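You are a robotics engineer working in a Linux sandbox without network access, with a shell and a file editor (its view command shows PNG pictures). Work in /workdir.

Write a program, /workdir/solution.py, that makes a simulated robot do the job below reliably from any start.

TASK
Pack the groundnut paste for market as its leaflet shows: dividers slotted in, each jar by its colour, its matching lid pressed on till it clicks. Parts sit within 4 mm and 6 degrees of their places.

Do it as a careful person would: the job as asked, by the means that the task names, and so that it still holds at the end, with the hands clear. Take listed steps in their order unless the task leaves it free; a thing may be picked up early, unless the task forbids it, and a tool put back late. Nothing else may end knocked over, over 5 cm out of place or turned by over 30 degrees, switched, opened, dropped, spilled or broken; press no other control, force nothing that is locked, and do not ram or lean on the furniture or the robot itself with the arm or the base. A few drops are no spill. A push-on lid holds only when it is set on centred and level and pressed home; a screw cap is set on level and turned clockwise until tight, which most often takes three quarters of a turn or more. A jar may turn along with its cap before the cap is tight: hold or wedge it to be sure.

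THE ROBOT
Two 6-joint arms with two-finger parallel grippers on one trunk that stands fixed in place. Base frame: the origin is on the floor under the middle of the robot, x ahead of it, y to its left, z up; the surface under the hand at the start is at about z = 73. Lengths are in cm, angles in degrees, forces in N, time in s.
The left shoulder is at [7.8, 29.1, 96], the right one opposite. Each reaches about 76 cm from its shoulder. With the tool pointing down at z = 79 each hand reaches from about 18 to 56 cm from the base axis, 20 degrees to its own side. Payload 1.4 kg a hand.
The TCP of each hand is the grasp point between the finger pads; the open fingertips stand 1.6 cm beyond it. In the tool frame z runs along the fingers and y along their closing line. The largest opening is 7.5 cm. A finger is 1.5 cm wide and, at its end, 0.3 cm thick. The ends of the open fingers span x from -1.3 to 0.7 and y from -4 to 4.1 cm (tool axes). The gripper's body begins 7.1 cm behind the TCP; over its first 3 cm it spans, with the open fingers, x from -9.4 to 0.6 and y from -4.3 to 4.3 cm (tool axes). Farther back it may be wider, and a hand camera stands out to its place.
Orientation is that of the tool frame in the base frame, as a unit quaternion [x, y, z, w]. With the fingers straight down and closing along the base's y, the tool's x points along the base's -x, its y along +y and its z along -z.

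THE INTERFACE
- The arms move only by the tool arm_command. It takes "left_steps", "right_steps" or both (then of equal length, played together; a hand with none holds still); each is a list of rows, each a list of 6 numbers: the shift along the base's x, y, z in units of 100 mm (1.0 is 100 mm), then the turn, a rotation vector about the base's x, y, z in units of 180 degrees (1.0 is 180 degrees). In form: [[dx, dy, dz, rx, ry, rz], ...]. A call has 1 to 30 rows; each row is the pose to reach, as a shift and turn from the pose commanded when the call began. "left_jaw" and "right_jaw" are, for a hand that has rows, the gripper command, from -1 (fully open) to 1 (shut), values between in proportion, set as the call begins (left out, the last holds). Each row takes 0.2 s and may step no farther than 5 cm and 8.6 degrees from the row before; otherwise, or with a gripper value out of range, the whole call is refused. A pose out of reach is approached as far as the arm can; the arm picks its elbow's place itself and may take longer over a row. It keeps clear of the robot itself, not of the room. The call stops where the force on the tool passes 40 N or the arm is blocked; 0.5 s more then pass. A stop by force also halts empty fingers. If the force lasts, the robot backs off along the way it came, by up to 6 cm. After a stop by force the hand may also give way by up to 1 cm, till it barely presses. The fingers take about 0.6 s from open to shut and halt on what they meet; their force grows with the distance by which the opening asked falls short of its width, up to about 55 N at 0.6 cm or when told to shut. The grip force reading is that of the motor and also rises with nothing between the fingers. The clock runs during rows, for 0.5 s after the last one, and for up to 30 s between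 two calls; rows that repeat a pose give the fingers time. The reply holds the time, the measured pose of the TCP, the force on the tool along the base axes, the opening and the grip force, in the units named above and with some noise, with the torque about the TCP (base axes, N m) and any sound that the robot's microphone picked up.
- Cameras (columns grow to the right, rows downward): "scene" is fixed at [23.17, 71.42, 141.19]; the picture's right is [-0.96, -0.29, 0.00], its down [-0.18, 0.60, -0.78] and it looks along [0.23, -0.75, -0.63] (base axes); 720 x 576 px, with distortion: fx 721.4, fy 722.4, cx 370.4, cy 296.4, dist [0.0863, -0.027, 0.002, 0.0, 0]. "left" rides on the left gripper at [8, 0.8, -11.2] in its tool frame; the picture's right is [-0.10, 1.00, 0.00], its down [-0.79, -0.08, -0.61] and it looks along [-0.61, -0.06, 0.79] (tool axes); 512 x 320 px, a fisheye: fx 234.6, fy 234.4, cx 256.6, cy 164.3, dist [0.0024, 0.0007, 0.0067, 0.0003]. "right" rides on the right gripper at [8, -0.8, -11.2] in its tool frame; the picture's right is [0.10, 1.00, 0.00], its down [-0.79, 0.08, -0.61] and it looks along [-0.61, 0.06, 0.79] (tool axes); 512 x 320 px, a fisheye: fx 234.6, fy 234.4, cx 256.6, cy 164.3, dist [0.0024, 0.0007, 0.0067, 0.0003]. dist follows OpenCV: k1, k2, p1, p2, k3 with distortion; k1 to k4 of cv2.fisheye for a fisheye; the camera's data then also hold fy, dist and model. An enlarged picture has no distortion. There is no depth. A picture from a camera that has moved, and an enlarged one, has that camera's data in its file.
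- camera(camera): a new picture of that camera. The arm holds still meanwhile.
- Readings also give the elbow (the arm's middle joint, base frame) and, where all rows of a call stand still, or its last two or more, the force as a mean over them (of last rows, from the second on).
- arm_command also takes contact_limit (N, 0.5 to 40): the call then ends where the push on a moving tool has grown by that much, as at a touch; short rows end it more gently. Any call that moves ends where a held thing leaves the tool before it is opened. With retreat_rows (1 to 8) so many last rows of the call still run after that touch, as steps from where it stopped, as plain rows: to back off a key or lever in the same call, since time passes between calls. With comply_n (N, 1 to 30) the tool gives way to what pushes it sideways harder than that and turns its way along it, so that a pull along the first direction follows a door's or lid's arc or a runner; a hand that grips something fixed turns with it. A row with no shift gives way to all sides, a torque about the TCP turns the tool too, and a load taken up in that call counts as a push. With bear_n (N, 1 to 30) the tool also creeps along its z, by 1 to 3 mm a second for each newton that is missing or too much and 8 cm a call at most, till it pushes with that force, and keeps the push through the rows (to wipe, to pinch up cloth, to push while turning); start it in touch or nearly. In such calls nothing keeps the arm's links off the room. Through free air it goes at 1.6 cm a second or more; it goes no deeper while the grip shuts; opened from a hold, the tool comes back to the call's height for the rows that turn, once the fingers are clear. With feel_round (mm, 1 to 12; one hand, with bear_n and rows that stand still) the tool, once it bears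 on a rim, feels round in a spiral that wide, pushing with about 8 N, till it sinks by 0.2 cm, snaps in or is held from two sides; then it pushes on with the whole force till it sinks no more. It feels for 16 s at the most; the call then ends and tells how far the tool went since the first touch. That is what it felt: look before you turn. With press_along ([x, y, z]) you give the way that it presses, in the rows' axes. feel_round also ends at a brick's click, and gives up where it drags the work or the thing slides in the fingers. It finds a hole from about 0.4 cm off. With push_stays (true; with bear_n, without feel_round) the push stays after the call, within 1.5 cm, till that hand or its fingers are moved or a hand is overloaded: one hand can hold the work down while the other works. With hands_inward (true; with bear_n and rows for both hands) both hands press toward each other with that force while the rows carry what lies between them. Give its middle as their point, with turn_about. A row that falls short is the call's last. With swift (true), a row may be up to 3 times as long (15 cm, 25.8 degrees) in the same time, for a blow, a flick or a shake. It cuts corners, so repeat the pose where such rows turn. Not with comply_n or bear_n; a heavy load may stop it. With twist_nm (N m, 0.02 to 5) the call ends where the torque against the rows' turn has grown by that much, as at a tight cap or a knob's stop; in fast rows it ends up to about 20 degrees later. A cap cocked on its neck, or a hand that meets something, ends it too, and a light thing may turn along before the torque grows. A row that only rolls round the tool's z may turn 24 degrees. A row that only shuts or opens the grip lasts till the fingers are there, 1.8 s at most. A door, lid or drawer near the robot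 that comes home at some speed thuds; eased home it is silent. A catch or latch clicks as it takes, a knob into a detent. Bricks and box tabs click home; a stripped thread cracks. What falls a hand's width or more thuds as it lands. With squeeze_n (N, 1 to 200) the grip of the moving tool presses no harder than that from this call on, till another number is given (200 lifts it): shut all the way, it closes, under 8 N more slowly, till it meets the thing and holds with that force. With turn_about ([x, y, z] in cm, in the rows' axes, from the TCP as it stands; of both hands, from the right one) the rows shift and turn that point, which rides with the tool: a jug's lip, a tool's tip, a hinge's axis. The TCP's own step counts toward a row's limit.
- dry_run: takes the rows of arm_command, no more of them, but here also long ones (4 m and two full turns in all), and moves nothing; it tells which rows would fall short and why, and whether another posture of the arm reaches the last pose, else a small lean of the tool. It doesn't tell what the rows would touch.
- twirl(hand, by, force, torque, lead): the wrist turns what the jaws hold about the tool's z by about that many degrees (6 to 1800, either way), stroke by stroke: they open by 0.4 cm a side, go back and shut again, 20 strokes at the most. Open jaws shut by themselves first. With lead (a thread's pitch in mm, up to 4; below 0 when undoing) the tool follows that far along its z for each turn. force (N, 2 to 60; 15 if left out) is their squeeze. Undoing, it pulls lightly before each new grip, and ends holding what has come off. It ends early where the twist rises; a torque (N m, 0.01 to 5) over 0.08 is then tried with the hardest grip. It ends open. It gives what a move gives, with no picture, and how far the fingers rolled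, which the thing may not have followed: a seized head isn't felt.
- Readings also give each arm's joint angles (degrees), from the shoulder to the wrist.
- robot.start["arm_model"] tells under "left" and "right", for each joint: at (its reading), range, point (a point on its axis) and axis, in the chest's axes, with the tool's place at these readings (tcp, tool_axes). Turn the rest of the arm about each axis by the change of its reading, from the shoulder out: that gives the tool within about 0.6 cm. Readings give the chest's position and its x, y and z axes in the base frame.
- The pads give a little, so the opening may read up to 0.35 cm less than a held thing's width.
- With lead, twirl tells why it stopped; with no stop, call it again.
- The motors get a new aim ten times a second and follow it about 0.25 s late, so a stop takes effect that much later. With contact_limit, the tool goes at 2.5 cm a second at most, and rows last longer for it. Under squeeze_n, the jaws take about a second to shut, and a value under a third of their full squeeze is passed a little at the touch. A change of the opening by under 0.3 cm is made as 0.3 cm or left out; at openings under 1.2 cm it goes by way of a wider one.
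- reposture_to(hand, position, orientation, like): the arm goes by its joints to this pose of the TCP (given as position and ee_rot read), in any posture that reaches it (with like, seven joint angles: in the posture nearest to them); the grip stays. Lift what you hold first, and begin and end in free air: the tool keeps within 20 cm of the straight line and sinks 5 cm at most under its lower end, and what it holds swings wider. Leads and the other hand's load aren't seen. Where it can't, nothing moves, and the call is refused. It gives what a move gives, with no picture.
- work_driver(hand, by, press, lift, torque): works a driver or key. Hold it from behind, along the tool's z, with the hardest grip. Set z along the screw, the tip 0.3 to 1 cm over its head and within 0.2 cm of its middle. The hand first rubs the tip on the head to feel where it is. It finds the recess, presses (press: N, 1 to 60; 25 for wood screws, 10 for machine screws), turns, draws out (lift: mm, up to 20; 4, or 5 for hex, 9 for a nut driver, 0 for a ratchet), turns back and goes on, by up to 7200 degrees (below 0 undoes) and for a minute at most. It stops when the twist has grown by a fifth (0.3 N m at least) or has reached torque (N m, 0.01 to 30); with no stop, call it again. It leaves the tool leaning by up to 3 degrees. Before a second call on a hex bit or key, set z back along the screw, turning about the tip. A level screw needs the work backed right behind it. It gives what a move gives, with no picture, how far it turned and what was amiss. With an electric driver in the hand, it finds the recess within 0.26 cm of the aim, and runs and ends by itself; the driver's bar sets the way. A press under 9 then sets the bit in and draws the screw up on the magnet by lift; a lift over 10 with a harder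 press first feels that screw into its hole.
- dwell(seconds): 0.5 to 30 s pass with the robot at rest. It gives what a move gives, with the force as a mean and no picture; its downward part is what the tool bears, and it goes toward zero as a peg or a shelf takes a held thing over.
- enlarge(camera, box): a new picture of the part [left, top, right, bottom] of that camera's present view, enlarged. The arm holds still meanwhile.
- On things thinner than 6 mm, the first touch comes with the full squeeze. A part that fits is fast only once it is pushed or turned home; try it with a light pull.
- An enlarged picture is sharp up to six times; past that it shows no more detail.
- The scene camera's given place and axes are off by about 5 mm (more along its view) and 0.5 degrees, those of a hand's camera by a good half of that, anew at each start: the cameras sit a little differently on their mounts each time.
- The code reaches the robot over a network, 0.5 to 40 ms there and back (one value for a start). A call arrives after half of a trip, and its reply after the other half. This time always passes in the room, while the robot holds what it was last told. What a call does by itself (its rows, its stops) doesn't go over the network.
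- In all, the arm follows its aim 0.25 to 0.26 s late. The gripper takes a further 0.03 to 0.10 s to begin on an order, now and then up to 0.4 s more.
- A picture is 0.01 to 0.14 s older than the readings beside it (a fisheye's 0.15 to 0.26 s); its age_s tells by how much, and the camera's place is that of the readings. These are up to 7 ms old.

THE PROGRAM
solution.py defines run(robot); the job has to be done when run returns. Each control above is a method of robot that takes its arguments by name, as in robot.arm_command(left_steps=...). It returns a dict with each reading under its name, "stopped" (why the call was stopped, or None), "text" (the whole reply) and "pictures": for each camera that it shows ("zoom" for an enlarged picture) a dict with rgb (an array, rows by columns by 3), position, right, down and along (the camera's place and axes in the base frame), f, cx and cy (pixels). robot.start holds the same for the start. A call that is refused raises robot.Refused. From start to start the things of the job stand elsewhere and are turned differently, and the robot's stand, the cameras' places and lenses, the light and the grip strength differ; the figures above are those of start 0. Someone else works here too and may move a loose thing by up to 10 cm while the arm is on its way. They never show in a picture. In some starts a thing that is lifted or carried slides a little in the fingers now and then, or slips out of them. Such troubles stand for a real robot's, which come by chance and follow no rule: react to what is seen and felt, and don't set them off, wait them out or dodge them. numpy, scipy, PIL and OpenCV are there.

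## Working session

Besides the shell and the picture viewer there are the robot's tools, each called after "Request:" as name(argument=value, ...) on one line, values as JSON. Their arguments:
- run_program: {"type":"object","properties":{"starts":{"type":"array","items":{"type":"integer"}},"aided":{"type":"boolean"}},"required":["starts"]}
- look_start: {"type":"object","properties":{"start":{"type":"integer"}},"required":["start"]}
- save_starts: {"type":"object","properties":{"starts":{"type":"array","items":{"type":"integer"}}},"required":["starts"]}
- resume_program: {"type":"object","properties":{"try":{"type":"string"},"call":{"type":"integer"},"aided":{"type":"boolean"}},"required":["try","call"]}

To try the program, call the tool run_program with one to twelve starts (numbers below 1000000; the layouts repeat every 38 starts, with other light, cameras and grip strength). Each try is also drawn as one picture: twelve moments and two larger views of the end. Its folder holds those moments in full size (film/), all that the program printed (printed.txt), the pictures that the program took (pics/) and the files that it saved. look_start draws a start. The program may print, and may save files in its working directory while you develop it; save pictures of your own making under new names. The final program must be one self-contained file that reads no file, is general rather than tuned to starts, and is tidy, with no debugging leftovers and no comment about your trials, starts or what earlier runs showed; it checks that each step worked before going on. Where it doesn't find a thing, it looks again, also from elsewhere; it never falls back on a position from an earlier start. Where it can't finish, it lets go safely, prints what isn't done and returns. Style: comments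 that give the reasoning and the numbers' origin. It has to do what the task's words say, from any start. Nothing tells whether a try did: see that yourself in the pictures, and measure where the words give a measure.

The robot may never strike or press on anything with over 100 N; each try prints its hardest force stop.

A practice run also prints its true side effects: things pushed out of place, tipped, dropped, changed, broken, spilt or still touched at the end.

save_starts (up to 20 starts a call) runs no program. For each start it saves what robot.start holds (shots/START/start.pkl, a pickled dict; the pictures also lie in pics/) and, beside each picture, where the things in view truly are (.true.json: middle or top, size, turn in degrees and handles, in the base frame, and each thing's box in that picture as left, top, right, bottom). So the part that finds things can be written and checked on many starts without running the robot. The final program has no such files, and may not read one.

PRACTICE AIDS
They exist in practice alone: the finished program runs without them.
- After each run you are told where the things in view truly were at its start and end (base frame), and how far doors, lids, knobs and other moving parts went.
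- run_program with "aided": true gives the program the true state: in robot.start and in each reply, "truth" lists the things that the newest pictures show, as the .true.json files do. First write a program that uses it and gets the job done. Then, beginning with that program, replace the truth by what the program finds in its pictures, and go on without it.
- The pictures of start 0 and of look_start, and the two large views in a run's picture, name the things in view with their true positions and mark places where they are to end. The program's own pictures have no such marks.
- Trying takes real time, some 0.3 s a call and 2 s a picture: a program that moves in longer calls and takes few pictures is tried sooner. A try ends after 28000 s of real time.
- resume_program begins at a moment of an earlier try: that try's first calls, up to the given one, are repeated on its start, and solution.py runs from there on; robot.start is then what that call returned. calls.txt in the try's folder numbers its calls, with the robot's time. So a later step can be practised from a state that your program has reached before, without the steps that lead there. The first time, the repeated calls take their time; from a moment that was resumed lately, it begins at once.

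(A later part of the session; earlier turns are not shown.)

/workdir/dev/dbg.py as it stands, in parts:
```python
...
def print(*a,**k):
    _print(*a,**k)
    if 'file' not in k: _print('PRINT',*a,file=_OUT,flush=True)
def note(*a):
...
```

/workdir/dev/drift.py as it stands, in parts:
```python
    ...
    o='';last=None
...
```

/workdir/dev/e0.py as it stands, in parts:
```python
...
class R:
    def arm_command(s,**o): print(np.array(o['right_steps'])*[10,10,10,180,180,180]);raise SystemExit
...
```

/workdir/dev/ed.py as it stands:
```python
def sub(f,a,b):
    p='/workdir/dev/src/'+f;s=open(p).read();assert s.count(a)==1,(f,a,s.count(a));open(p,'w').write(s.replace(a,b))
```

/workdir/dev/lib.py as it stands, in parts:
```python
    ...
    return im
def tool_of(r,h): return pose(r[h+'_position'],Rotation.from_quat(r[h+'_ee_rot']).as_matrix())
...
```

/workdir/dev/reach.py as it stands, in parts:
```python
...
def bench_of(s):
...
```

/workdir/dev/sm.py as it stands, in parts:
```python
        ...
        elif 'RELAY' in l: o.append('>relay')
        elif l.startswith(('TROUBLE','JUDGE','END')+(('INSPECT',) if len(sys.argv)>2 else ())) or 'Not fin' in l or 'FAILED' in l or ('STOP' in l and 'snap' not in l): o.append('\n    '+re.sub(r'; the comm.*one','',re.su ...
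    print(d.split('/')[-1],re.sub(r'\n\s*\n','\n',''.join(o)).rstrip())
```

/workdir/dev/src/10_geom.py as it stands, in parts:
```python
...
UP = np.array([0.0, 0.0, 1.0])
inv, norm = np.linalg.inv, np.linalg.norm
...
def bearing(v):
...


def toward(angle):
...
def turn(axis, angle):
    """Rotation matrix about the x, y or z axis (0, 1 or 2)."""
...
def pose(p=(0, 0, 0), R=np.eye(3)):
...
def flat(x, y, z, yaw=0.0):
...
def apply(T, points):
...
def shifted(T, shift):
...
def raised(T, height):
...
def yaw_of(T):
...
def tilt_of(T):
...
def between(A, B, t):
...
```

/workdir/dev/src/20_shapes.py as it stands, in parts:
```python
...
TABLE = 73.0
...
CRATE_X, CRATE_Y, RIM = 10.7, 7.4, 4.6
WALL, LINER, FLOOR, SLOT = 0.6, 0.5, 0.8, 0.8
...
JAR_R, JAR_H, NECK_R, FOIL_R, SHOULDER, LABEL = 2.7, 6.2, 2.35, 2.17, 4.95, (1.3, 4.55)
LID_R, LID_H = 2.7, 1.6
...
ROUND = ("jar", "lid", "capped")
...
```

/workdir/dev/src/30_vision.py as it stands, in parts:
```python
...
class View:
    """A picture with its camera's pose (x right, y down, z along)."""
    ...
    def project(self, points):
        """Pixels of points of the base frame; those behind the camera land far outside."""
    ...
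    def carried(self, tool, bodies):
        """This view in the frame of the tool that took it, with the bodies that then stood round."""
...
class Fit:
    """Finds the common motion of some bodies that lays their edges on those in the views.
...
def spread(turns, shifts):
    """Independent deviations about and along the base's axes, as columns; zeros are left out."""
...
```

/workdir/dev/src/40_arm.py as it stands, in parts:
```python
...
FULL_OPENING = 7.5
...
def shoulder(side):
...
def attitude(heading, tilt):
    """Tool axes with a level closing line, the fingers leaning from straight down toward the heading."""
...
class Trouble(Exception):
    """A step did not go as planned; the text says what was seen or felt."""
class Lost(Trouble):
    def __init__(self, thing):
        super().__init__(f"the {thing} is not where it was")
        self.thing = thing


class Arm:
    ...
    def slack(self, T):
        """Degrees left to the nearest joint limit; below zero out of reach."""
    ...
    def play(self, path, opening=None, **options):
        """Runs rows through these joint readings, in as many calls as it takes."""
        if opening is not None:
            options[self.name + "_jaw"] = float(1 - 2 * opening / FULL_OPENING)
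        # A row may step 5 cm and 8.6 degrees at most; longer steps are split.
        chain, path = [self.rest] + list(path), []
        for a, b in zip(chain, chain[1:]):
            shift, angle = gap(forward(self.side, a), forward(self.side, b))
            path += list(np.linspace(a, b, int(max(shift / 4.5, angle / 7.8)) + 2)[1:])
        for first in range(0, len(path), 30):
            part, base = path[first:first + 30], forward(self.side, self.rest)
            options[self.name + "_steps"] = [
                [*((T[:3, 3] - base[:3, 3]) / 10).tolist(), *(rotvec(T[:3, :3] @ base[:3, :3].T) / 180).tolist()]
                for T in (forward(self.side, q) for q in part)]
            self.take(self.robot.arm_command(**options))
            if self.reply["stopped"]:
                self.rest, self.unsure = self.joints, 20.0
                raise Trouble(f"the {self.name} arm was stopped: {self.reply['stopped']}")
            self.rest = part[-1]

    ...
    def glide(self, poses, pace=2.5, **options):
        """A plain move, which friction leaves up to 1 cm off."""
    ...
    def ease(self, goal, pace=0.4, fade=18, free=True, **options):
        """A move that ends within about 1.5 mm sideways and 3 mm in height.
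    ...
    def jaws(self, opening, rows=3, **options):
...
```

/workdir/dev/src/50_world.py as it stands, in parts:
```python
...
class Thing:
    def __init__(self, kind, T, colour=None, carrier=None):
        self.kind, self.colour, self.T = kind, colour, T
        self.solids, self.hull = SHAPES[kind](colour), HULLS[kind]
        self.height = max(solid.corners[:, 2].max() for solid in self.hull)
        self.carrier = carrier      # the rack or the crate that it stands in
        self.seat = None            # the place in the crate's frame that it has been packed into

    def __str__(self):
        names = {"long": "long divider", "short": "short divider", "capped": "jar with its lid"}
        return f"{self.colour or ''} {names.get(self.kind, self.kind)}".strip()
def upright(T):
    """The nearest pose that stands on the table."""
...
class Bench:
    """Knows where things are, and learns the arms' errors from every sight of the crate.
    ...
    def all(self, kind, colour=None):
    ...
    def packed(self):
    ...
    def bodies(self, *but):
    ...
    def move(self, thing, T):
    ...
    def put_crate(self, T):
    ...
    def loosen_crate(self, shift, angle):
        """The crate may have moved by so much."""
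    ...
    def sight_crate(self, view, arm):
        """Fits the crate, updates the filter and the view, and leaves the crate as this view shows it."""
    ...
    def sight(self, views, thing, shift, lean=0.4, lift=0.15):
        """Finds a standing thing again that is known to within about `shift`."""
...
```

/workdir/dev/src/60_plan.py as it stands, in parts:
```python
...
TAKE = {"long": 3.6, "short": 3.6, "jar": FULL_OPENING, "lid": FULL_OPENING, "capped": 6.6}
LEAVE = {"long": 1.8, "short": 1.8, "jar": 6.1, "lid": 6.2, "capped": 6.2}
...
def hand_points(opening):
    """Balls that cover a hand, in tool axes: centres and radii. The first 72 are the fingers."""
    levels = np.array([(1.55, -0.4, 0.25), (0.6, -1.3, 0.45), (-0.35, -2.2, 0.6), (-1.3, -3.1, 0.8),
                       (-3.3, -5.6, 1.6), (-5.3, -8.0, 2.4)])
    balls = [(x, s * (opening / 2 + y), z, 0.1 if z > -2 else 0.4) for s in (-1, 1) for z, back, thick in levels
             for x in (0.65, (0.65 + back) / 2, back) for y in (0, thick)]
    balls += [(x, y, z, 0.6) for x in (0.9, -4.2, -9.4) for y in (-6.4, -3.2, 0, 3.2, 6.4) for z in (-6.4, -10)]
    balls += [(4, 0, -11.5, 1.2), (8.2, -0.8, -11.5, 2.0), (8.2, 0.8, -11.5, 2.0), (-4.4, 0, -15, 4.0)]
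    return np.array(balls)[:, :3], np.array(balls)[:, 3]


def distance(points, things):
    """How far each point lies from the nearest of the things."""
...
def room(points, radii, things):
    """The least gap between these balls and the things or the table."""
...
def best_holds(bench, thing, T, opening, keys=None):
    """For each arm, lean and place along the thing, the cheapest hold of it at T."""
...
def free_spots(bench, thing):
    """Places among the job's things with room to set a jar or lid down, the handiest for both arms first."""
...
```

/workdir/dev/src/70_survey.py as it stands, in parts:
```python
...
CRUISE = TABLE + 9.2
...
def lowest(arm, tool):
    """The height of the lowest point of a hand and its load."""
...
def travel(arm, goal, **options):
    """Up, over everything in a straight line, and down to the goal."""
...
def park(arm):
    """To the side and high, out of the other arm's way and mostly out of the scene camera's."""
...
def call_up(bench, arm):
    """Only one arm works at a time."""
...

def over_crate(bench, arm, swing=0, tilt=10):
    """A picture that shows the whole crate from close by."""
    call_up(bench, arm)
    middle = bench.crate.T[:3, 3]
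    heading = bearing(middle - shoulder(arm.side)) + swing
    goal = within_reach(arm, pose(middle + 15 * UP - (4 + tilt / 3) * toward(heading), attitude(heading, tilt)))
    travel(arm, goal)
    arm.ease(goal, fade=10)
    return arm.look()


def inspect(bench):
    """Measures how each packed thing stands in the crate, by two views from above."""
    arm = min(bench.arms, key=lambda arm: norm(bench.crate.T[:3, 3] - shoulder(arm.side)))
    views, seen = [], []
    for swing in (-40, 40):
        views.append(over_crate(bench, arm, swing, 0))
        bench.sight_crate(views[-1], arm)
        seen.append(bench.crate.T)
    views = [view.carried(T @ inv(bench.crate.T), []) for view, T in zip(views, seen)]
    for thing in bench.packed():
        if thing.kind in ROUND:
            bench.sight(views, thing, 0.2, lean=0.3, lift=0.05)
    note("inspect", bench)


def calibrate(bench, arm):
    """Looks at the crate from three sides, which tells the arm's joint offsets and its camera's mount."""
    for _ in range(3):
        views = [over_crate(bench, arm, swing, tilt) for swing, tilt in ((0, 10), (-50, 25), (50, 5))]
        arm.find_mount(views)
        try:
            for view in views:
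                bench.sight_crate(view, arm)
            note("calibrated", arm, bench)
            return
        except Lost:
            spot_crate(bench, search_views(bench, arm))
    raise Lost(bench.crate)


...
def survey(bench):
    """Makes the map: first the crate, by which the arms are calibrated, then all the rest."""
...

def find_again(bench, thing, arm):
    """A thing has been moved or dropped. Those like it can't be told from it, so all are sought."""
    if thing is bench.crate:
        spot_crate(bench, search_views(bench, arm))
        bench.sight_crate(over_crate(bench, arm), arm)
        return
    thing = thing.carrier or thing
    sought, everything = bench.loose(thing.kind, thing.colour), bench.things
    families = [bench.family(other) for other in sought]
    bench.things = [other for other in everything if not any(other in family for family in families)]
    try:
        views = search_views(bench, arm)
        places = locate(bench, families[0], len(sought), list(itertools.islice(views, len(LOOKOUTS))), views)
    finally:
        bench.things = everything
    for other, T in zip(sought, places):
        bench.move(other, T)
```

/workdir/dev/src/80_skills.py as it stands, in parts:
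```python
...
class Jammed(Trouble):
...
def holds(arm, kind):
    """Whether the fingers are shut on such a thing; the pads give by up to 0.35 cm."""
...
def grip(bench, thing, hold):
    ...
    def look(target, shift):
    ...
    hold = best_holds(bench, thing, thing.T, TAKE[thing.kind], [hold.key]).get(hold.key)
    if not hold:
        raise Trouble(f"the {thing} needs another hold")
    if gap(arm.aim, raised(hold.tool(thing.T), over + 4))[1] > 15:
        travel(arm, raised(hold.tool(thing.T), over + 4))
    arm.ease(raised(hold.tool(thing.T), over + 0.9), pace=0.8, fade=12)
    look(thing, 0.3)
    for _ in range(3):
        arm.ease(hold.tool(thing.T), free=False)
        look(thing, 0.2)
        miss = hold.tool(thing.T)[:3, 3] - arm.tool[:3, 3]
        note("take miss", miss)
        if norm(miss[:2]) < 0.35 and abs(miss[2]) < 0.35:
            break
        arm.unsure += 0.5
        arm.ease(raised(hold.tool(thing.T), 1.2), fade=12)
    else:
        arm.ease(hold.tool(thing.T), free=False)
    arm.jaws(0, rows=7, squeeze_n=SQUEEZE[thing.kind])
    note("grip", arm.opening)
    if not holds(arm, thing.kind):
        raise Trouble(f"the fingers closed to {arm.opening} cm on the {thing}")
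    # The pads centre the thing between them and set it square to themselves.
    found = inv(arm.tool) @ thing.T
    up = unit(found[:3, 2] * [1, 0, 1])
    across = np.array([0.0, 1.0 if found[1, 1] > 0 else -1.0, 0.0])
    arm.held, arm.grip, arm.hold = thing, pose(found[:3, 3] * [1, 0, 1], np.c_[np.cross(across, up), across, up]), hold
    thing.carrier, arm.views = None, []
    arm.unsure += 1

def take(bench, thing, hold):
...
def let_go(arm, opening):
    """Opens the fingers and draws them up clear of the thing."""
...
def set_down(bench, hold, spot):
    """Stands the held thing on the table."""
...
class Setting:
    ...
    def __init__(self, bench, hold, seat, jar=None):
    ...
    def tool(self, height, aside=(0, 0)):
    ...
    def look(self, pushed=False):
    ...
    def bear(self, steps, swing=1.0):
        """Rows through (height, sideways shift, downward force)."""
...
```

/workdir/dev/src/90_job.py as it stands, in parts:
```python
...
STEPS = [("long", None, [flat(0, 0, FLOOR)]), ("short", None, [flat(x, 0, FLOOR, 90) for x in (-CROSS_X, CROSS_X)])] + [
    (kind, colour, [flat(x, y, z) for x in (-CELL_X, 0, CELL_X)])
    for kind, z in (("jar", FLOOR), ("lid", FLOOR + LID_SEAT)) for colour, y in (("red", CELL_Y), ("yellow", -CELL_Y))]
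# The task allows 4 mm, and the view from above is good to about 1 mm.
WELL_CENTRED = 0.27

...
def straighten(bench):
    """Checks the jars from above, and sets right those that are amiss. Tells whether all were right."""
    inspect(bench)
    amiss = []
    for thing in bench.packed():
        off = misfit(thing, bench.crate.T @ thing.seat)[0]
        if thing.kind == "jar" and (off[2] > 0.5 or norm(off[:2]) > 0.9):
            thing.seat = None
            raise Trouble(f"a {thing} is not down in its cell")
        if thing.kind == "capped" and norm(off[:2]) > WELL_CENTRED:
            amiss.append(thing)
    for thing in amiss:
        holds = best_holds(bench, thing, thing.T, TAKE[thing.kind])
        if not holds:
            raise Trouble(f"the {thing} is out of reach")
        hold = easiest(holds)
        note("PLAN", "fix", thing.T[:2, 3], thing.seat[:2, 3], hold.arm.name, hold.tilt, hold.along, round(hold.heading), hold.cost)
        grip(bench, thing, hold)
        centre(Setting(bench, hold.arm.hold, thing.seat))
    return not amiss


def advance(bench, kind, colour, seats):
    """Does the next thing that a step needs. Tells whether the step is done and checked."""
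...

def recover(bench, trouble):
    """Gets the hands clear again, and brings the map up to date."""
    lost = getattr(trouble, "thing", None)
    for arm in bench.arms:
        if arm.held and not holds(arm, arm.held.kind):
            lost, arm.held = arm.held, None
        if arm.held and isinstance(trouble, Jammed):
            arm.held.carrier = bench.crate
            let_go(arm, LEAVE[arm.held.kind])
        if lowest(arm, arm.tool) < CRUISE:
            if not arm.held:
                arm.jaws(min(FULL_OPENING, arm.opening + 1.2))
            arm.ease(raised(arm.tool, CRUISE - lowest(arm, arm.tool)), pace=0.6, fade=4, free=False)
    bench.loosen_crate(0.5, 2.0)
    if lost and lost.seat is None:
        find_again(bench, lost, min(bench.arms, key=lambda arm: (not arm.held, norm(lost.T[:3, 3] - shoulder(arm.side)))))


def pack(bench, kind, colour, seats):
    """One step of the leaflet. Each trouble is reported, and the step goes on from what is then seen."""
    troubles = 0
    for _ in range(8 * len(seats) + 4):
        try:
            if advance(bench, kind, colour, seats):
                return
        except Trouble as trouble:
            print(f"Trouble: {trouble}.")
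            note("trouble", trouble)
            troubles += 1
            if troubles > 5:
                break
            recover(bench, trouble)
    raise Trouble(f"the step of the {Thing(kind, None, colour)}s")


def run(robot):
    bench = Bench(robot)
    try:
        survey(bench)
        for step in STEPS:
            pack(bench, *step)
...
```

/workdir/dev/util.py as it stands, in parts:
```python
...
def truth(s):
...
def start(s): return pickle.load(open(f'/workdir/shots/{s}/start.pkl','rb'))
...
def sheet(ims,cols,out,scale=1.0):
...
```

View /workdir/dev/v/a.png

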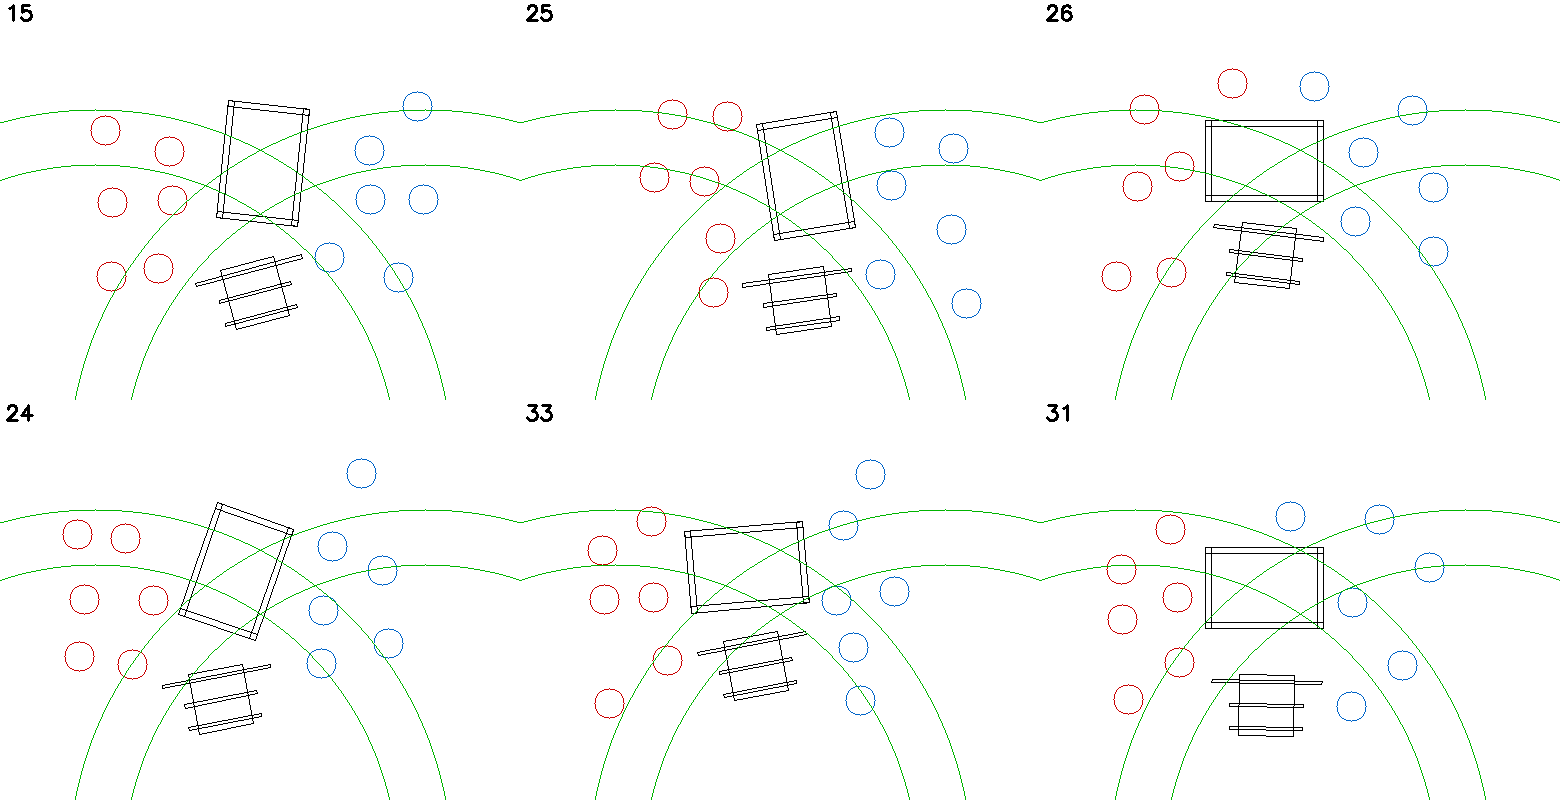

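```bash
cd /workdir/runs/029_start9 && ls | grep -v '^[fLs][0-9]' ; sed -n 886,892p calls.txt | cut -c1-260; cat printed.txt | tail -5 | cut -c1-300; grep -n -B8 -A3 'left the tool' log.txt | cut -c1-220 | head -30; grep -l "left the tool" /workdir/runs/*/log.txt /workdir/runs/*/printed.txt
```

```text
calls.txt
film
film.png
log.pkl
log.txt
pics
printed.txt
solution.py
886 1718.1 s arm_command
887 1718.8 s arm_command
888 1718.8 s enlarge
889 1722.3 s arm_command
890 1724.1 s arm_command
891 1726.2 s arm_command
892 1728.3 s arm_command
Trouble: the left arm was stopped: stopped in row 8 (left hand): the held thing left the tool; the commanded pose is now the measured one.
The crate is packed.
608-    [379] crate0 score 0.84 n 439 z 1.7 [ 0.39 -0.52  0.11 -0.    0.03  0.12]
609-    [380] crate0 score 0.86 n 413 z 1.8 [ 0.46 -0.48  0.22  0.01  0.08  0.08]
610-  take miss [-0.09  0.06 -0.37]
611-    [381] crate0 score 0.85 n 396 z 1.6 [ 0.42 -0.45  0.11 -0.    0.01  0.06]
612-  take miss [-0.26  0.08 -0.1 ]
613-  grip 5.33
614-    [382] crate0 score 0.84 n 397 z 1.3 [ 0.37 -0.36  0.07 -0.    0.01  0.03]
615-     misfit [0.28 0.41 0.05 0.28 0.41 0.05] 0.7 TRUE [0.24 0.28 0.  ] tilt 0 dz 0.0 EST [0.26 0.44 0.05] 888
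616:  SOUND/STOP [] stopped in row 8 (left hand): the held thing left the tool; the commanded pose is now the measured one 1722.3 call 889
617:PRINT Trouble: the left arm was stopped: stopped in row 8 (left hand): the held thing left the tool; the commanded pose is now the measured one.
618:TROUBLE the left arm was stopped: stopped in row 8 (left hand): the held thing left the tool; the commanded pose is now the measured one [('centre', 1676), ('ease', 877), ('_p', 1915), ('play', 845)] call 889
619-    [383] crate0 score 0.81 n 318 z 1.2 [ 0.16  0.35 -0.15 -0.16  0.32 -0.11]
620-    [384] crate0 score 0.78 n 372 z 1.4 [-0.14 -0.41 -0.06 -0.11 -0.16 -0.01]
621-    [385] red jar with its lid score 0.66 n 80 z 0.6 [ 0.03  0.09  0.    0.07  0.   -0.04]
/workdir/runs/029_start9/log.txt
/workdir/runs/029_start9/printed.txt
```

```bash
cd /workdir/dev && cp -r src src_bak3 && cat > p1.py <<'E'
from ed import sub
sub('80_skills.py','''        arm.ease(hold.tool(thing.T), free=False)
        look(thing, 0.2)
''','''        arm.ease(hold.tool(thing.T), free=False)
        # The fingers now hide much of it; should it really be gone, they will close on nothing.
        with contextlib.suppress(Lost):
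            look(thing, 0.2)
''')
sub('80_skills.py','''        raise Trouble(f"the fingers closed to {arm.opening} cm on the {thing}")''','''        raise Lost(thing, f"the fingers closed to {arm.opening} cm on the {thing}")''')
sub('40_arm.py','''    def __init__(self, thing):
        super().__init__(f"the {thing} is not where it was")''','''    def __init__(self, thing, text=None):
        super().__init__(text or f"the {thing} is not where it was")''')
sub('40_arm.py','''            self.take(self.robot.arm_command(**options))
''','''            try:
                self.take(self.robot.arm_command(**options))
            except self.robot.Refused as refusal:
                raise Trouble(f"a move was refused: {refusal}") from refusal
''')
sub('50_world.py','''has been packed into
''','''has been packed into
        self.missing = False        # whether it has to be sought again
        self.fixes = 0              # how often it has been taken up again to be centred
''')
sub('70_survey.py','''def over_crate(bench, arm, swing=0, tilt=10):
    """A picture that shows the whole crate from close by."""
    call_up(bench, arm)
    middle = bench.crate.T[:3, 3]
''','''def overhead(bench, arm, thing, swing=0, tilt=10):
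    """A picture from so close above a thing that the crate would just fit in."""
    call_up(bench, arm)
    middle = upright(thing.T)[:3, 3]
''')
s=open('src/70_survey.py').read()
a=s.index('def inspect(bench)');b=s.index('def calibrate')
s=s[:a]+'''def nearest_arm(bench, thing):
    """The arm to look at a thing with; a hand that holds something can't let the other one by."""
    return min(bench.arms, key=lambda arm: (not arm.held, norm(thing.T[:3, 3] - shoulder(arm.side))))


def crate_views(bench):
    """Three views into the crate, each placed by the crate as it shows there."""
    arm, views, seen = nearest_arm(bench, bench.crate), [], []
    for swing in (-50, 0, 50):
        views.append(overhead(bench, arm, bench.crate, swing, 0))
        bench.sight_crate(views[-1], arm)
        seen.append(bench.crate.T)
    return [view.carried(T @ inv(bench.crate.T), []) for view, T in zip(views, seen)]


def inspect(bench):
    """Measures how each jar stands in the crate."""
    views = crate_views(bench)
    for thing in bench.packed():
        if thing.kind == "jar":
            bench.sight(views, thing, 0.2, lean=0.3, lift=0.05)
        elif thing.kind == "capped":
            # Only the lid's rim is sharp enough for this, and its height is known.
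            place = bench.crate.T @ thing.seat
            fit = Fit(views, [(place, thing.solids[-1:])], bench.bodies(thing) + [(place, thing.solids[:-1])],
                      place[:3, 3], spread(0, [0.25, 0.25, 0.02]))
            note("lid of " + str(thing), fit)
            if fit.score < 0.3:
                raise Lost(thing)
            thing.T = fit.motion @ place
    note("inspect", bench)


'''+s[b:]
s=s.replace('over_crate(bench, arm, swing, tilt)','overhead(bench, arm, bench.crate, swing, tilt)').replace('over_crate(bench, arm)','overhead(bench, arm, thing)')
s=s.replace('''def find_again(bench, thing, arm):
    """A thing has been moved or dropped. Those like it can't be told from it, so all are sought."""
''','''def find_again(bench, thing):
    """A thing has been moved or dropped. Those like it can't be told from it, so all are sought."""
    arm = nearest_arm(bench, thing)
''')
s=s.replace('''    thing = thing.carrier or thing
''','''    if norm(thing.T[:2, 3] - bench.crate.T[:2, 3]) < CRATE_X and thing.carrier in (None, bench.crate):
        with contextlib.suppress(Lost):
            bench.sight(crate_views(bench), thing, 0.6, lean=3, lift=1.5)
            thing.carrier = bench.crate
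            return
        thing.carrier = thing.seat = None
    thing = thing.carrier or thing
''')
open('src/70_survey.py','w').write(s)
s=open('src/90_job.py').read()
s=s.replace('''# The task allows 4 mm, and the view from above is good to about 1 mm.
WELL_CENTRED = 0.27''','''# The task allows 4 mm, and the views from above are good to 1 mm, at worst to 2 mm.
# A jar that keeps coming to rest off its middle is allowed a little more each time.
WELL_CENTRED, PER_FIX = 0.2, 0.03''')
s=s.replace('''        if thing.kind == "capped" and norm(off[:2]) > WELL_CENTRED:
            amiss.append(thing)
    for thing in amiss:
''','''        # Pressing a lid on shakes the other jars about, so they are centred once all have theirs.
        if thing.kind == "capped" and not bench.all("lid") and norm(off[:2]) > WELL_CENTRED + PER_FIX * thing.fixes:
            amiss.append(thing)
    for thing in amiss:
        thing.fixes += 1
''')
a=s.index('def recover')
s=s[:a]+'''def recover(bench, trouble):
    """Gets the hands clear again, and brings the map up to date."""
    if isinstance(trouble, Lost):
        trouble.thing.missing = True
    for arm in bench.arms:
        if arm.held and not holds(arm, arm.held.kind):
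            arm.held.missing, arm.held = True, None
        if arm.held and isinstance(trouble, Jammed):
            arm.held.carrier = bench.crate
            let_go(arm, LEAVE[arm.held.kind])
        if lowest(arm, arm.tool) < CRUISE:
            if not arm.held:
                arm.jaws(min(FULL_OPENING, arm.opening + 1.2))
            arm.ease(raised(arm.tool, CRUISE - lowest(arm, arm.tool)), pace=0.6, fade=4, free=False)
    bench.loosen_crate(0.5, 2.0)
    for thing in bench.things:
        if thing.missing:
            find_again(bench, thing)
            thing.missing = False


def pack(bench, kind, colour, seats):
    """One step of the leaflet. Each trouble is reported, and the step goes on from what is then seen."""
    trouble = None
    for _ in range(8):
        try:
            if trouble:
                recover(bench, trouble)
            if any(advance(bench, kind, colour, seats) for _ in range(16)):
                return
            break
        except Trouble as new:
            print(f"Trouble: {new}.")
            note("trouble", new)
            trouble = new
    raise Trouble(f"the step of the {Thing(kind, None, colour)}s")


def put_aside(bench, arm):
    """Frees a hand: what it holds is stood on the nearest free spot, or else on what lies right under it."""
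    thing, key = arm.held, arm.hold.key
    for spot in itertools.islice(free_spots(bench, thing), 12 if thing.kind in ("jar", "lid") else 0):
        for hold in best_holds(bench, thing, spot, FULL_OPENING, [key]).values():
            return set_down(bench, hold, spot)
    with contextlib.suppress(Trouble):
        arm.glide([raised(arm.tool, TABLE - lowest(arm, arm.tool))], pace=0.4, contact_limit=8)
    let_go(arm, LEAVE[thing.kind])


def run(robot):
    bench, left = Bench(robot), list(STEPS)
    try:
        survey(bench)
        while left:
            pack(bench, *left[0])
            del left[0]
        print("The crate is packed.")
    except Trouble as trouble:
        print(f"Gave up on {trouble}. Not done:", ", ".join(f"{Thing(kind, None, colour)}s" for kind, colour, _ in left))
    for arm in sorted(bench.arms, key=lambda arm: not arm.held):
        with contextlib.suppress(Trouble):
            if arm.held:
                put_aside(bench, arm)
            park(arm)
'''
open('src/90_job.py','w').write(s)
E
python3 p1.py && sed -i "s/'Not fin' in l/'Gave up' in l or 'Not fin' in l/" sm.py && ./mk.sh dbg.py && grep -n over_crate src/*.py dbg.py
cat > r2.py <<'E'
from reach import *
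# the farthest touch with closed fingertips, by tilt and roll
b=bench_of(24);arm=b.arms[1]
P,Rr=hand_points(0)
body=(abs(P[:,1])>6);P=P.copy();P[body,1]*=3.7/6.4;P[P[:,2]==-6.4,2]=-7.6
for tilt in (50,55,60,64,68,72):
    o=''
    for roll in (0,30,45,60,75,90,-45,-60,-75,-90):
        R=attitude(20,tilt)@turn(2,roll);Q=P@R.T;tip=Q[:12][np.argsort(Q[:12,2])[0]] if 0 else Q[:72][Q[:72,2].argmin()]
        free=(Q[72:,2]-Rr[72:]).min()-tip[2]+1.6
        ds=[d for d in np.arange(60,80,.1) if arm.slack(pose(shoulder(-1)*[1,1,0]+d*toward(20)+UP*74.6-tip,R))>0]
        o+=f' {roll}:{max(ds or [0]):.1f}/{free:.1f}'
    print(tilt,o)
E
python3 r2.py
```

```text
50  0:69.6/2.2 30:69.9/2.8 45:70.3/3.6 60:70.9/4.5 75:71.5/4.3 90:72.3/4.2 -45:70.3/3.6 -60:70.9/4.5 -75:71.5/4.3 -90:72.3/4.2
55  0:71.3/0.9 30:71.5/1.5 45:71.8/2.4 60:72.3/3.6 75:72.8/3.5 90:73.4/3.4 -45:71.8/2.4 -60:72.3/3.6 -75:72.8/3.5 -90:73.4/3.4
60  0:72.7/-0.4 30:72.9/0.2 45:73.2/1.2 60:73.5/2.4 75:73.9/2.6 90:74.4/2.6 -45:73.2/1.2 -60:73.5/2.4 -75:73.9/2.6 -90:74.4/2.6
64  0:73.7/-1.5 30:73.9/-0.8 45:74.1/0.2 60:74.3/1.5 75:74.6/2.0 90:75.0/1.9 -45:74.1/0.2 -60:74.3/1.5 -75:74.6/2.0 -90:75.0/1.9
68  0:74.6/-2.5 30:74.7/-1.8 45:74.8/-0.8 60:75.0/0.5 75:75.2/1.3 90:75.4/1.2 -45:74.8/-0.8 -60:75.0/0.5 -75:75.2/1.3 -90:75.4/1.2
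72  0:75.3/-3.5 30:75.3/-2.8 45:75.4/-1.8 60:75.4/-0.4 75:75.5/0.6 90:75.6/0.5 -45:75.4/-1.8 -60:75.4/-0.4 -75:75.5/0.6 -90:75.6/0.5
```

```bash
cd /workdir/dev && cat > r3.py <<'E'
from reach import *
ims=[]
for s in (0,5,9):
    st=start(s);v=View(st['pictures']['scene']);im=np.clip(v.rgb[:,:,::-1],0,255).astype('uint8');k=3
    im=cv2.resize(np.ascontiguousarray(st['pictures']['scene']['rgb'][:,:,::-1]),None,fx=k,fy=k,interpolation=cv2.INTER_CUBIC)
    T=tool_of(st,'left');P,Rr=hand_points(7.5);px=v.project(apply(T,P))*k
    for p in px[72:]: cv2.circle(im,tuple(p.astype(int)),2,(0,255,0),-1)
    c=px.mean(0).astype(int);ims.append(cv2.resize(im[max(0,c[1]-450):c[1]+200,max(0,c[0]-260):c[0]+260],(520,650)))
sheet(ims,3,'v/a.png')
E
python3 r3.py
```

```text
(no output)
```

View /workdir/dev/v/a.png

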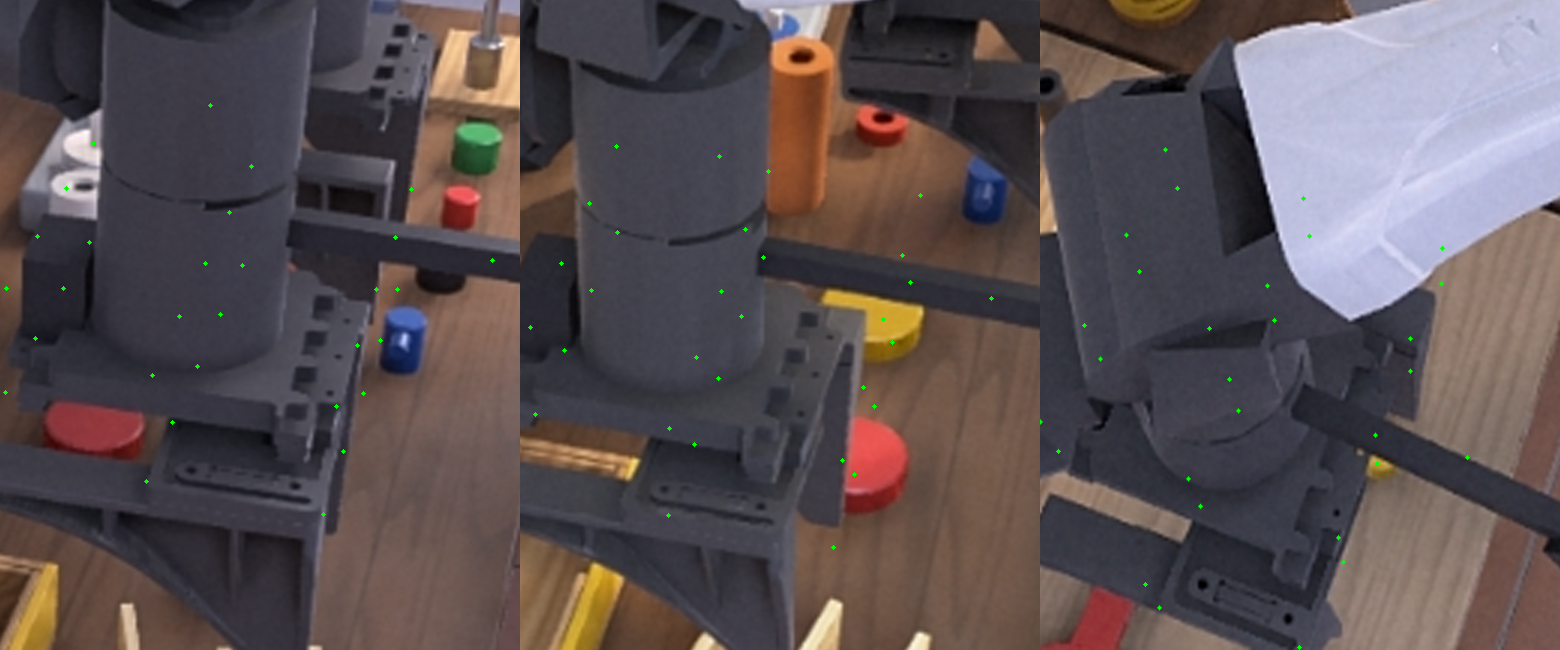

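```bash
cd /workdir/dev && python3 - <<'E'
from ed import sub
sub('60_plan.py','''    balls += [(x, y, z, 0.6) for x in (0.9, -4.2, -9.4) for y in (-6.4, -3.2, 0, 3.2, 6.4) for z in (-6.4, -10)]
''','''    half = max(3.7, opening / 2 + 2.6)
    balls += [(x, y, z, 0.6) for x in (0.9, -4.2, -9.4) for y in np.linspace(-half, half, 5) for z in (-6.4, -10)]
''')
E
cat > src/85_fetch.py <<'E'


# ---------------------------------------------------------------------------
# Bringing near what stands too far. Shut fingers that lie almost flat reach
# some 5 cm farther than a grasp does, and can drag what they press on.
# ---------------------------------------------------------------------------

# Per kind: the height at which it is pressed, the force in N, and how far it may be dragged.
DRAGS = {"crate": (FLOOR, 12, 4.0), "lid": (LID_H, 5, 14.0)}


@contextlib.contextmanager
def imagine(bench, thing, T):
    """Puts a thing elsewhere on the map for a while."""
    before = thing.T
    bench.move(thing, T)
    try:
        yield
    finally:
        bench.move(thing, before)


def effort(bench, thing):
    """The cost of grasping a lid, or of slotting the dividers into the crate, as it stands."""
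    if thing is not bench.crate:
        return min((hold.cost for hold in best_holds(bench, thing, thing.T, TAKE[thing.kind]).values()), default=20)
    return max(min((hold.cost for hold in best_holds(bench, Thing(kind, None), thing.T @ seat, LEAVE[kind]).values()), default=20)
               for kind, _, seats in STEPS[:2] for seat in seats)


def way_is_free(bench, thing, shift):
    rim = [JAR_R * toward(a) for a in range(0, 360, 30)] if thing.kind in ROUND else [
        (x, y, 0) for x in np.linspace(-CRATE_X, CRATE_X, 9) for y in np.linspace(-CRATE_Y, CRATE_Y, 7)]
    swept = np.vstack([apply(thing.T, rim) + t * shift + UP for t in np.linspace(0.3, 1, 8)])
    return distance(swept, [other for other in bench.things if other is not thing]).min() > 0.8


def touch(bench, thing, shift):
    """The best way to lay shut fingertips on a thing all along its way: (cost, arm, tool pose, fingertip)."""
    points, radii = hand_points(0)
    others, ways = [other for other in bench.things if other is not thing], [(np.inf, None, None, None)]
    top = upright(thing.T)[:3, 3] + DRAGS[thing.kind][0] * UP
    for arm, tilt, roll, swing, short in itertools.product(
            bench.arms, (10, 25, 40, 46, 51, 56, 60, 64), (0, -50, 50, -85, 85), (0, -15, 15, -30, 30), (0, 0.7, 1.4)):
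        outward = bearing(top - shoulder(arm.side))
        R = attitude(outward + swing, tilt) @ turn(2, roll)
        tip = points[:72][(points[:72] @ R[2]).argmin()] * [1, 1, 1]
        tool = pose(top - short * toward(outward) - R @ tip, R)
        slack = min(arm.slack(shifted(tool, t * shift)) for t in (0, 1))
        cost = tilt / 20 + abs(roll) / 100 + abs(swing) / 60 + short + max(0, 10 - slack) / 6
        if slack > 0 and cost < min(way[0] for way in ways):
            placed = apply(tool, points)
            free = min([room(placed[72:], radii[72:], [thing]), distance(placed[placed[:, 2] > top[2] + 1], [thing]).min() + 0.5]
                       + [room(placed + t * shift, radii, others) + 0.3 for t in np.linspace(0, 1, 6)])
            if free > 0.6:
                ways.append((cost + 2 * max(0, 1.2 - free), arm, tool, tip))
    return min(ways, key=lambda way: way[0])


def plan_drag(bench, thing):
    """The drag that pays best, as (shift, arm, tool pose, fingertip), or None if none pays."""
    limit, now, ranked = DRAGS[thing.kind][2], effort(bench, thing), []
    for length, angle in itertools.product(np.linspace(0.4, 1, 4) * limit, range(90, 271, 20)):
        shift = length * toward(angle)
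        if way_is_free(bench, thing, shift):
            with imagine(bench, thing, shifted(thing.T, shift)):
                ranked.append((effort(bench, thing) + length / limit, shift))
    for cost, shift in sorted(ranked, key=lambda entry: entry[0]):
        if cost < now - 1:
            _, *way = touch(bench, thing, shift)
            if way[0]:
                note("DRAG", thing, thing.T[:2, 3], shift, now, cost, way[0].name, round(180 - tilt_of(way[1])))
                return shift, *way
    return None


def drag(bench, thing, shift, arm, tool, tip):
    """Presses the shut fingertips on a lid or on the crate's floor, and draws it over the table."""
    def look():
        if thing is bench.crate:
            bench.sight_crate(arm.look(), arm)
        else:
            bench.sight([arm.look()], thing, 0.8)

    force, offset = DRAGS[thing.kind][1], tool[:3, 3] - upright(thing.T)[:3, 3]
    call_up(bench, arm)
    travel(arm, raised(tool, 7), opening=FULL_OPENING)
    look()
    tool = pose(upright(thing.T)[:3, 3] + offset, tool[:3, :3])
    arm.jaws(0, rows=7, squeeze_n=20)
    arm.ease(raised(tool, 1.5), fade=12)
    arm.bear([(raised(tool, height), 0) for height in np.linspace(1.3, -0.3, 10)]
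             + [(raised(tool, -0.3), push) for push in np.linspace(0, force, 8)]
             + [(shifted(tool, t * shift - 0.3 * UP), force) for t in np.linspace(0, 1, int(norm(shift) / 0.3))]
             + [(shifted(tool, shift - 0.3 * UP), push) for push in np.linspace(force, 0, 8)], tip)
    arm.ease(shifted(tool, shift + 7 * UP), fade=4, free=False)
    arm.jaws(FULL_OPENING)
    if thing is bench.crate:
        bench.put_crate(upright(shifted(thing.T, shift)))
        bench.loosen_crate(1.5, 6.0)
    else:
        thing.T = shifted(thing.T, shift)
    look()
    note("dragged", thing, thing.T[:2, 3], yaw_of(thing.T))
E
cat > r4.py <<'E'
from reach import *
import lib,time
lib.note=lambda *a:print('   ',*[round(x,1) if isinstance(x,float) else x for x in a])
for s in map(int,sys.argv[1:]) if len(sys.argv)>1 else range(38):
    b=bench_of(s);b.zone=np.array([t.T[:2,3] for t in b.things]);t0=time.time()
    e=effort(b,b.crate);L=sorted(b.all('lid'),key=lambda t:-effort(b,t))[:2]
    print(s,'crate %.1f'%e,'lids',[round(float(effort(b,t)),1) for t in L],'jar',round(max(effort(b,t) for t in b.all('jar')),1))
    if len(sys.argv)>1:
        p=plan_drag(b,b.crate)
        if p: b.move(b.crate,shifted(b.crate.T,p[0]))
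        print('    after: lid %.1f jar %.1f'%(effort(b,L[0]),max(effort(b,t) for t in b.all('jar'))))
        if effort(b,L[0])>6: plan_drag(b,L[0])
        print('    t',round(time.time()-t0))
E
python3 r4.py | paste - - ; python3 r4.py 13 15 24 25 26 31 33
```

```text
0 crate 0.9 lids [1.9, 1.1] jar 1.9	1 crate 0.7 lids [4.3, 0.5] jar 2.0
2 crate 1.4 lids [3.7, 2.2] jar 6.9	3 crate 0.6 lids [1.9, 1.0] jar 2.0
4 crate 0.7 lids [3.0, 1.1] jar 2.0	5 crate 0.7 lids [2.1, 1.8] jar 2.0
6 crate 0.6 lids [2.2, 1.4] jar 2.0	7 crate 1.5 lids [2.4, 2.0] jar 5.3
8 crate 0.7 lids [2.2, 1.4] jar 2.1	9 crate 3.0 lids [6.8, 1.6] jar 5.9
10 crate 0.6 lids [3.0, 2.0] jar 2.1	11 crate 1.2 lids [2.2, 1.2] jar 2.0
12 crate 0.7 lids [1.8, 1.8] jar 2.3	13 crate 1.1 lids [6.8, 5.6] jar 4.1
14 crate 0.7 lids [2.2, 1.4] jar 2.3	15 crate 20.0 lids [4.1, 1.9] jar 3.7
16 crate 0.6 lids [2.5, 1.4] jar 2.0	17 crate 0.6 lids [2.0, 1.5] jar 2.1
18 crate 1.2 lids [8.0, 5.6] jar 2.9	19 crate 0.6 lids [2.4, 0.3] jar 2.1
20 crate 0.6 lids [2.1, 1.4] jar 2.2	21 crate 0.5 lids [2.0, 1.3] jar 2.1
22 crate 0.6 lids [2.0, 1.5] jar 2.0	23 crate 0.9 lids [1.9, 1.2] jar 2.1
24 crate 4.5 lids [20.0, 2.0] jar 3.5	25 crate 20.0 lids [2.1, 1.8] jar 4.7
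26 crate 20.0 lids [20.0, 3.0] jar 20	27 crate 1.1 lids [2.0, 0.9] jar 2.0
28 crate 0.6 lids [2.3, 2.1] jar 2.0	29 crate 0.6 lids [2.2, 0.4] jar 2.0
30 crate 1.0 lids [5.3, 3.5] jar 3.7	31 crate 2.1 lids [20.0, 2.7] jar 2.1
32 crate 0.7 lids [2.1, 0.7] jar 2.1	33 crate 4.7 lids [20.0, 2.3] jar 2.4
34 crate 0.6 lids [2.0, 1.5] jar 2.0	35 crate 0.7 lids [2.1, 2.0] jar 2.9
36 crate 2.1 lids [5.3, 1.8] jar 4.6	37 crate 0.6 lids [2.2, 1.2] jar 3.7
13 crate 1.1 lids [6.8, 5.6] jar 4.1
    after: lid 6.8 jar 4.1
    DRAG red lid [70.  -7.4] [ -9.   -10.72   0.  ] 6.8 1.4 right 46
    t 7
15 crate 20.0 lids [4.1, 1.9] jar 3.7
    DRAG crate [61.  -0.6] [-3.94 -0.69  0.  ] 20 5.8 right 25
    after: lid 4.1 jar 3.7
    t 6
24 crate 4.5 lids [20.0, 2.0] jar 3.5
    after: lid 20.0 jar 3.5
    DRAG red lid [ 77.4 -18.4] [-11.03  -1.94   0.  ] 20 2.8 right 51
    t 7
25 crate 20.0 lids [2.1, 1.8] jar 4.7
    after: lid 2.1 jar 4.7
    t 6
26 crate 20.0 lids [20.0, 3.0] jar 20
    DRAG crate [61.5  6.5] [-3.15 -0.56  0.  ] 20 7.4 left 25
    after: lid 20.0 jar 20.0
    DRAG red lid [75.  -2.7] [-5.4  -6.43  0.  ] 20 4.1 right 60
    t 5
31 crate 2.1 lids [20.0, 2.7] jar 2.1
    after: lid 20.0 jar 2.1
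    DRAG red lid [69.5  1.7] [0.  8.4 0. ] 20 4.5 left 51
    t 6
33 crate 4.7 lids [20.0, 2.3] jar 2.4
    DRAG crate [60.3  6. ] [-3.15  0.56  0.  ] 4.7 2.2 left 25
    after: lid 20.0 jar 2.4
    DRAG red lid [ 77.1 -16.5] [-13.79  -2.43   0.  ] 20 2.7 right 51
    t 7
```

```bash
cd /workdir/dev && cat > r5.py <<'E'
from reach import *
def free(b,T):
    rim=[(x,y,0) for x in np.linspace(-CRATE_X,CRATE_X,15) for y in np.linspace(-CRATE_Y,CRATE_Y,11)]
    sw=np.vstack([apply(between(b.crate.T,T,t),rim)+UP for t in (.5,1)])
    return distance(sw,[o for o in b.things if o is not b.crate]).min()>0.6
def eff(b,steps):
    o=[]
    for kind,_,seats in steps:
        for seat in seats:
            h=best_holds(b,Thing(kind,None),b.crate.T@seat,LEAVE[kind]);o.append(min(((x.cost,f'{x.arm.name[0]}{x.tilt}') for x in h.values()),default=(20,'--')))
    return max(o)[0],' '.join(x[1] for x in o)
for s in map(int,sys.argv[1:]):
    b=bench_of(s);b.zone=np.array([t.T[:2,3] for t in b.things]);C=b.crate.T
    for yaw in (0,-10,10,-20,20):
        R=[]
        for dx,dy in itertools.product(np.arange(-6,.1,1),np.arange(-6,6.1,1.5)):
            T=flat(C[0,3]+dx,C[1,3]+dy,TABLE,yaw_of(C)+yaw)
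            if free(b,T):
                with imagine(b,b.crate,T): R.append((*eff(b,STEPS[:2]),dx,dy))
        r=min(R,default=None)
        if r and r[0]<20: print(s,yaw,'%.1f %s %.0f %.1f'%r)
E
python3 r5.py 15 25 26 24 33 9 | paste - -
```

```text
15 0 4.5 l19 r49 r26 -5 1.5	15 -10 2.4 r19 r37 r19 -4 -4.5
15 10 4.4 l26 l49 l19 -5 4.5	15 -20 1.6 l19 r32 r26 -4 -1.5
15 20 2.3 r19 l32 l19 -6 3.0	25 0 1.8 r26 l32 l19 -6 4.5
25 -10 2.6 r19 r37 r12 -5 -3.0	25 10 1.6 r26 l32 l19 -5 4.5
25 -20 1.7 r26 r32 r12 -4 -1.5	25 20 1.3 r26 l26 l19 -4 4.5
26 0 6.5 r53 l19 l32 -3 -1.5	26 -10 2.8 r37 l26 l26 -3 -3.0
26 10 2.9 l32 l26 r32 -2 -3.0	26 -20 2.6 r37 l26 l26 -2 -1.5
26 20 2.6 l32 l26 r41 0 0.0	24 0 2.8 l26 r41 r32 -4 1.5
24 -10 1.7 l19 r32 r26 -3 -3.0	24 10 2.9 l26 r41 r26 -5 -3.0
24 -20 1.0 l26 r26 r26 -4 -3.0	24 20 3.6 l19 l45 l12 -5 3.0
33 0 1.1 l19 l12 l19 -4 3.0	33 -10 3.8 r45 l26 l26 -2 -1.5
33 10 0.9 l19 l19 l26 -3 3.0	33 -20 2.6 r37 l26 l26 -1 -1.5
33 20 1.5 l19 l26 r32 -2 0.0	9 0 1.3 l26 l19 r26 -2 1.5
9 -10 1.2 r26 l19 l26 -1 -1.5	9 10 0.9 l19 l19 r26 -2 1.5
9 -20 1.1 r19 l26 l26 0 -1.5	9 20 0.8 l26 l19 r26 -1 3.0
```

```bash
cd /workdir/dev && cat > r6.py <<'E'
from reach import *
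from r5 import free,eff
b=bench_of(26);b.zone=np.array([t.T[:2,3] for t in b.things]);C=b.crate.T
print([(t.colour,t.T[:2,3]) for t in b.all('jar')]);print([(t['name'][:12],t['centre'][:2]) for t in truth(26) if 'lid' in t['name']])
J=b.all('jar')[0];L=max(b.all('lid'),key=lambda t:t.T[0,3]);A=list(b.things)
def sg(t): return min(((round(float(x.cost),1),x.arm.name[0],x.tilt,round(x.heading)) for x in best_holds(b,t,t.T,7.5).values()),default=None)
for dx,dy,yaw in((-3,-3,-10),(-2,-1.5,-20),(-2,-3,10),(0,0,20),(-1,-3,20),(-1,-3,-20)):
    T=flat(C[0,3]+dx,C[1,3]+dy,TABLE,yaw_of(C)+yaw);f=free(b,T)
    with imagine(b,b.crate,T):
        o=[sg(J)];b.things=[t for t in A if t is J or t.kind!='jar'];o.append(sg(J));b.things=A
        print(dx,dy,yaw,f,eff(b,STEPS[:2]),o);import lib;lib.note=lambda *a:print('   ',*[round(x,1) if isinstance(x,float) else x for x in a]);plan_drag(b,L)
b.things=[J];print(sg(J))
E
sed -i 's/^for s in map(int,sys.argv\[1:\]):/for s in map(int,sys.argv[1:] if __name__=="__main__" else []):/' r5.py; python3 r6.py; python3 drift.py 029 | cut -c1-330
```

```text
[('yellow', array([75.5, 12.2])), ('yellow', array([56.9, 29.6])), ('yellow', array([41.1, 23.3])), ('red', array([70.9, 28.3])), ('red', array([60.4, 22. ])), ('red', array([40.4, 33.3]))]
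[('jar lid', [70.6, -20.4]), ('jar lid', [63.0, -11.6]), ('jar lid', [45.0, -24.3]), ('jar lid', [75.0, -2.7]), ('jar lid', [56.7, -24.2]), ('jar lid', [50.5, -10.0])]
-3 -3 -10 True (np.float64(2.8419101695868285), 'r37 l26 l26') [None, (5.9, 'l', 65, -24)]
    DRAG red lid [75.  -2.7] [ -3.83 -10.52   0.  ] 20 5.2 right 56
-2 -1.5 -20 True (np.float64(2.5533921951799883), 'r37 l26 l26') [None, (6.3, 'l', 65, -34)]
    DRAG red lid [75.  -2.7] [-5.4  -6.43  0.  ] 20 4.8 right 56
-2 -3 10 True (np.float64(2.898518857818564), 'l32 l26 r32') [None, (5.9, 'l', 65, -24)]
0 0 20 True (np.float64(2.601097280423586), 'l32 l26 r41') [(7.2, 'l', 61, -4), (7.2, 'l', 61, -4)]
    DRAG red lid [75.  -2.7] [-5.4  -6.43  0.  ] 20 4.1 right 56
-1 -3 20 False (np.float64(2.0254581423255007), 'l32 l32 r37') [None, (6.3, 'l', 65, -34)]
-1 -3 -20 False (np.float64(2.5668486255657186), 'r37 l26 l32') [None, (5.9, 'l', 65, -24)]
    DRAG red lid [75.  -2.7] [ -3.83 -10.52   0.  ] 20 5.2 right 56
(5.5, 'l', 61, -14)
_start0  50::take(51.3,2.2,-89) 163:short:slot_in(50.6,2.7,-89) 312:jar:<genexpr>(49.8,3.0,-89)
_start2  50::take(55.8,-10.1,-89) 140:short:slot_in(55.0,-10.2,-90) 177:short:slot_in(54.1,-10.6,-91) 183:short:deliver(53.3,-11.1,-92) 338:jar:deliver(52.3,-11.2,-92) 620:capped:centre(51.5,-11.1,-93)
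_start4  64::take(46.5,11.5,-90) 124:short:slot_in(45.5,11.8,-91) 161:short:slot_in(44.9,12.6,-90) 167:short:deliver(44.2,13.3,-91) 238:jar:deliver(43.5,13.9,-91)
_start5  50::take(51.5,11.5,-90) 158:short:<genexpr>(51.0,12.4,-89) 234:jar:deliver(50.1,12.9,-87)
_start7  51::take(56.2,-9.5,-90) 148:short:slot_in(55.5,-10.0,-91) 195:jar:deliver(54.5,-10.2,-90) 302:jar:deliver(53.7,-10.2,-92) 380:jar:deliver(52.9,-10.0,-92)
_start9  52::take(56.5,1.5,-90) 221:jar:deliver(55.3,1.8,-88) 318:jar:deliver(54.2,1.8,-86)
```

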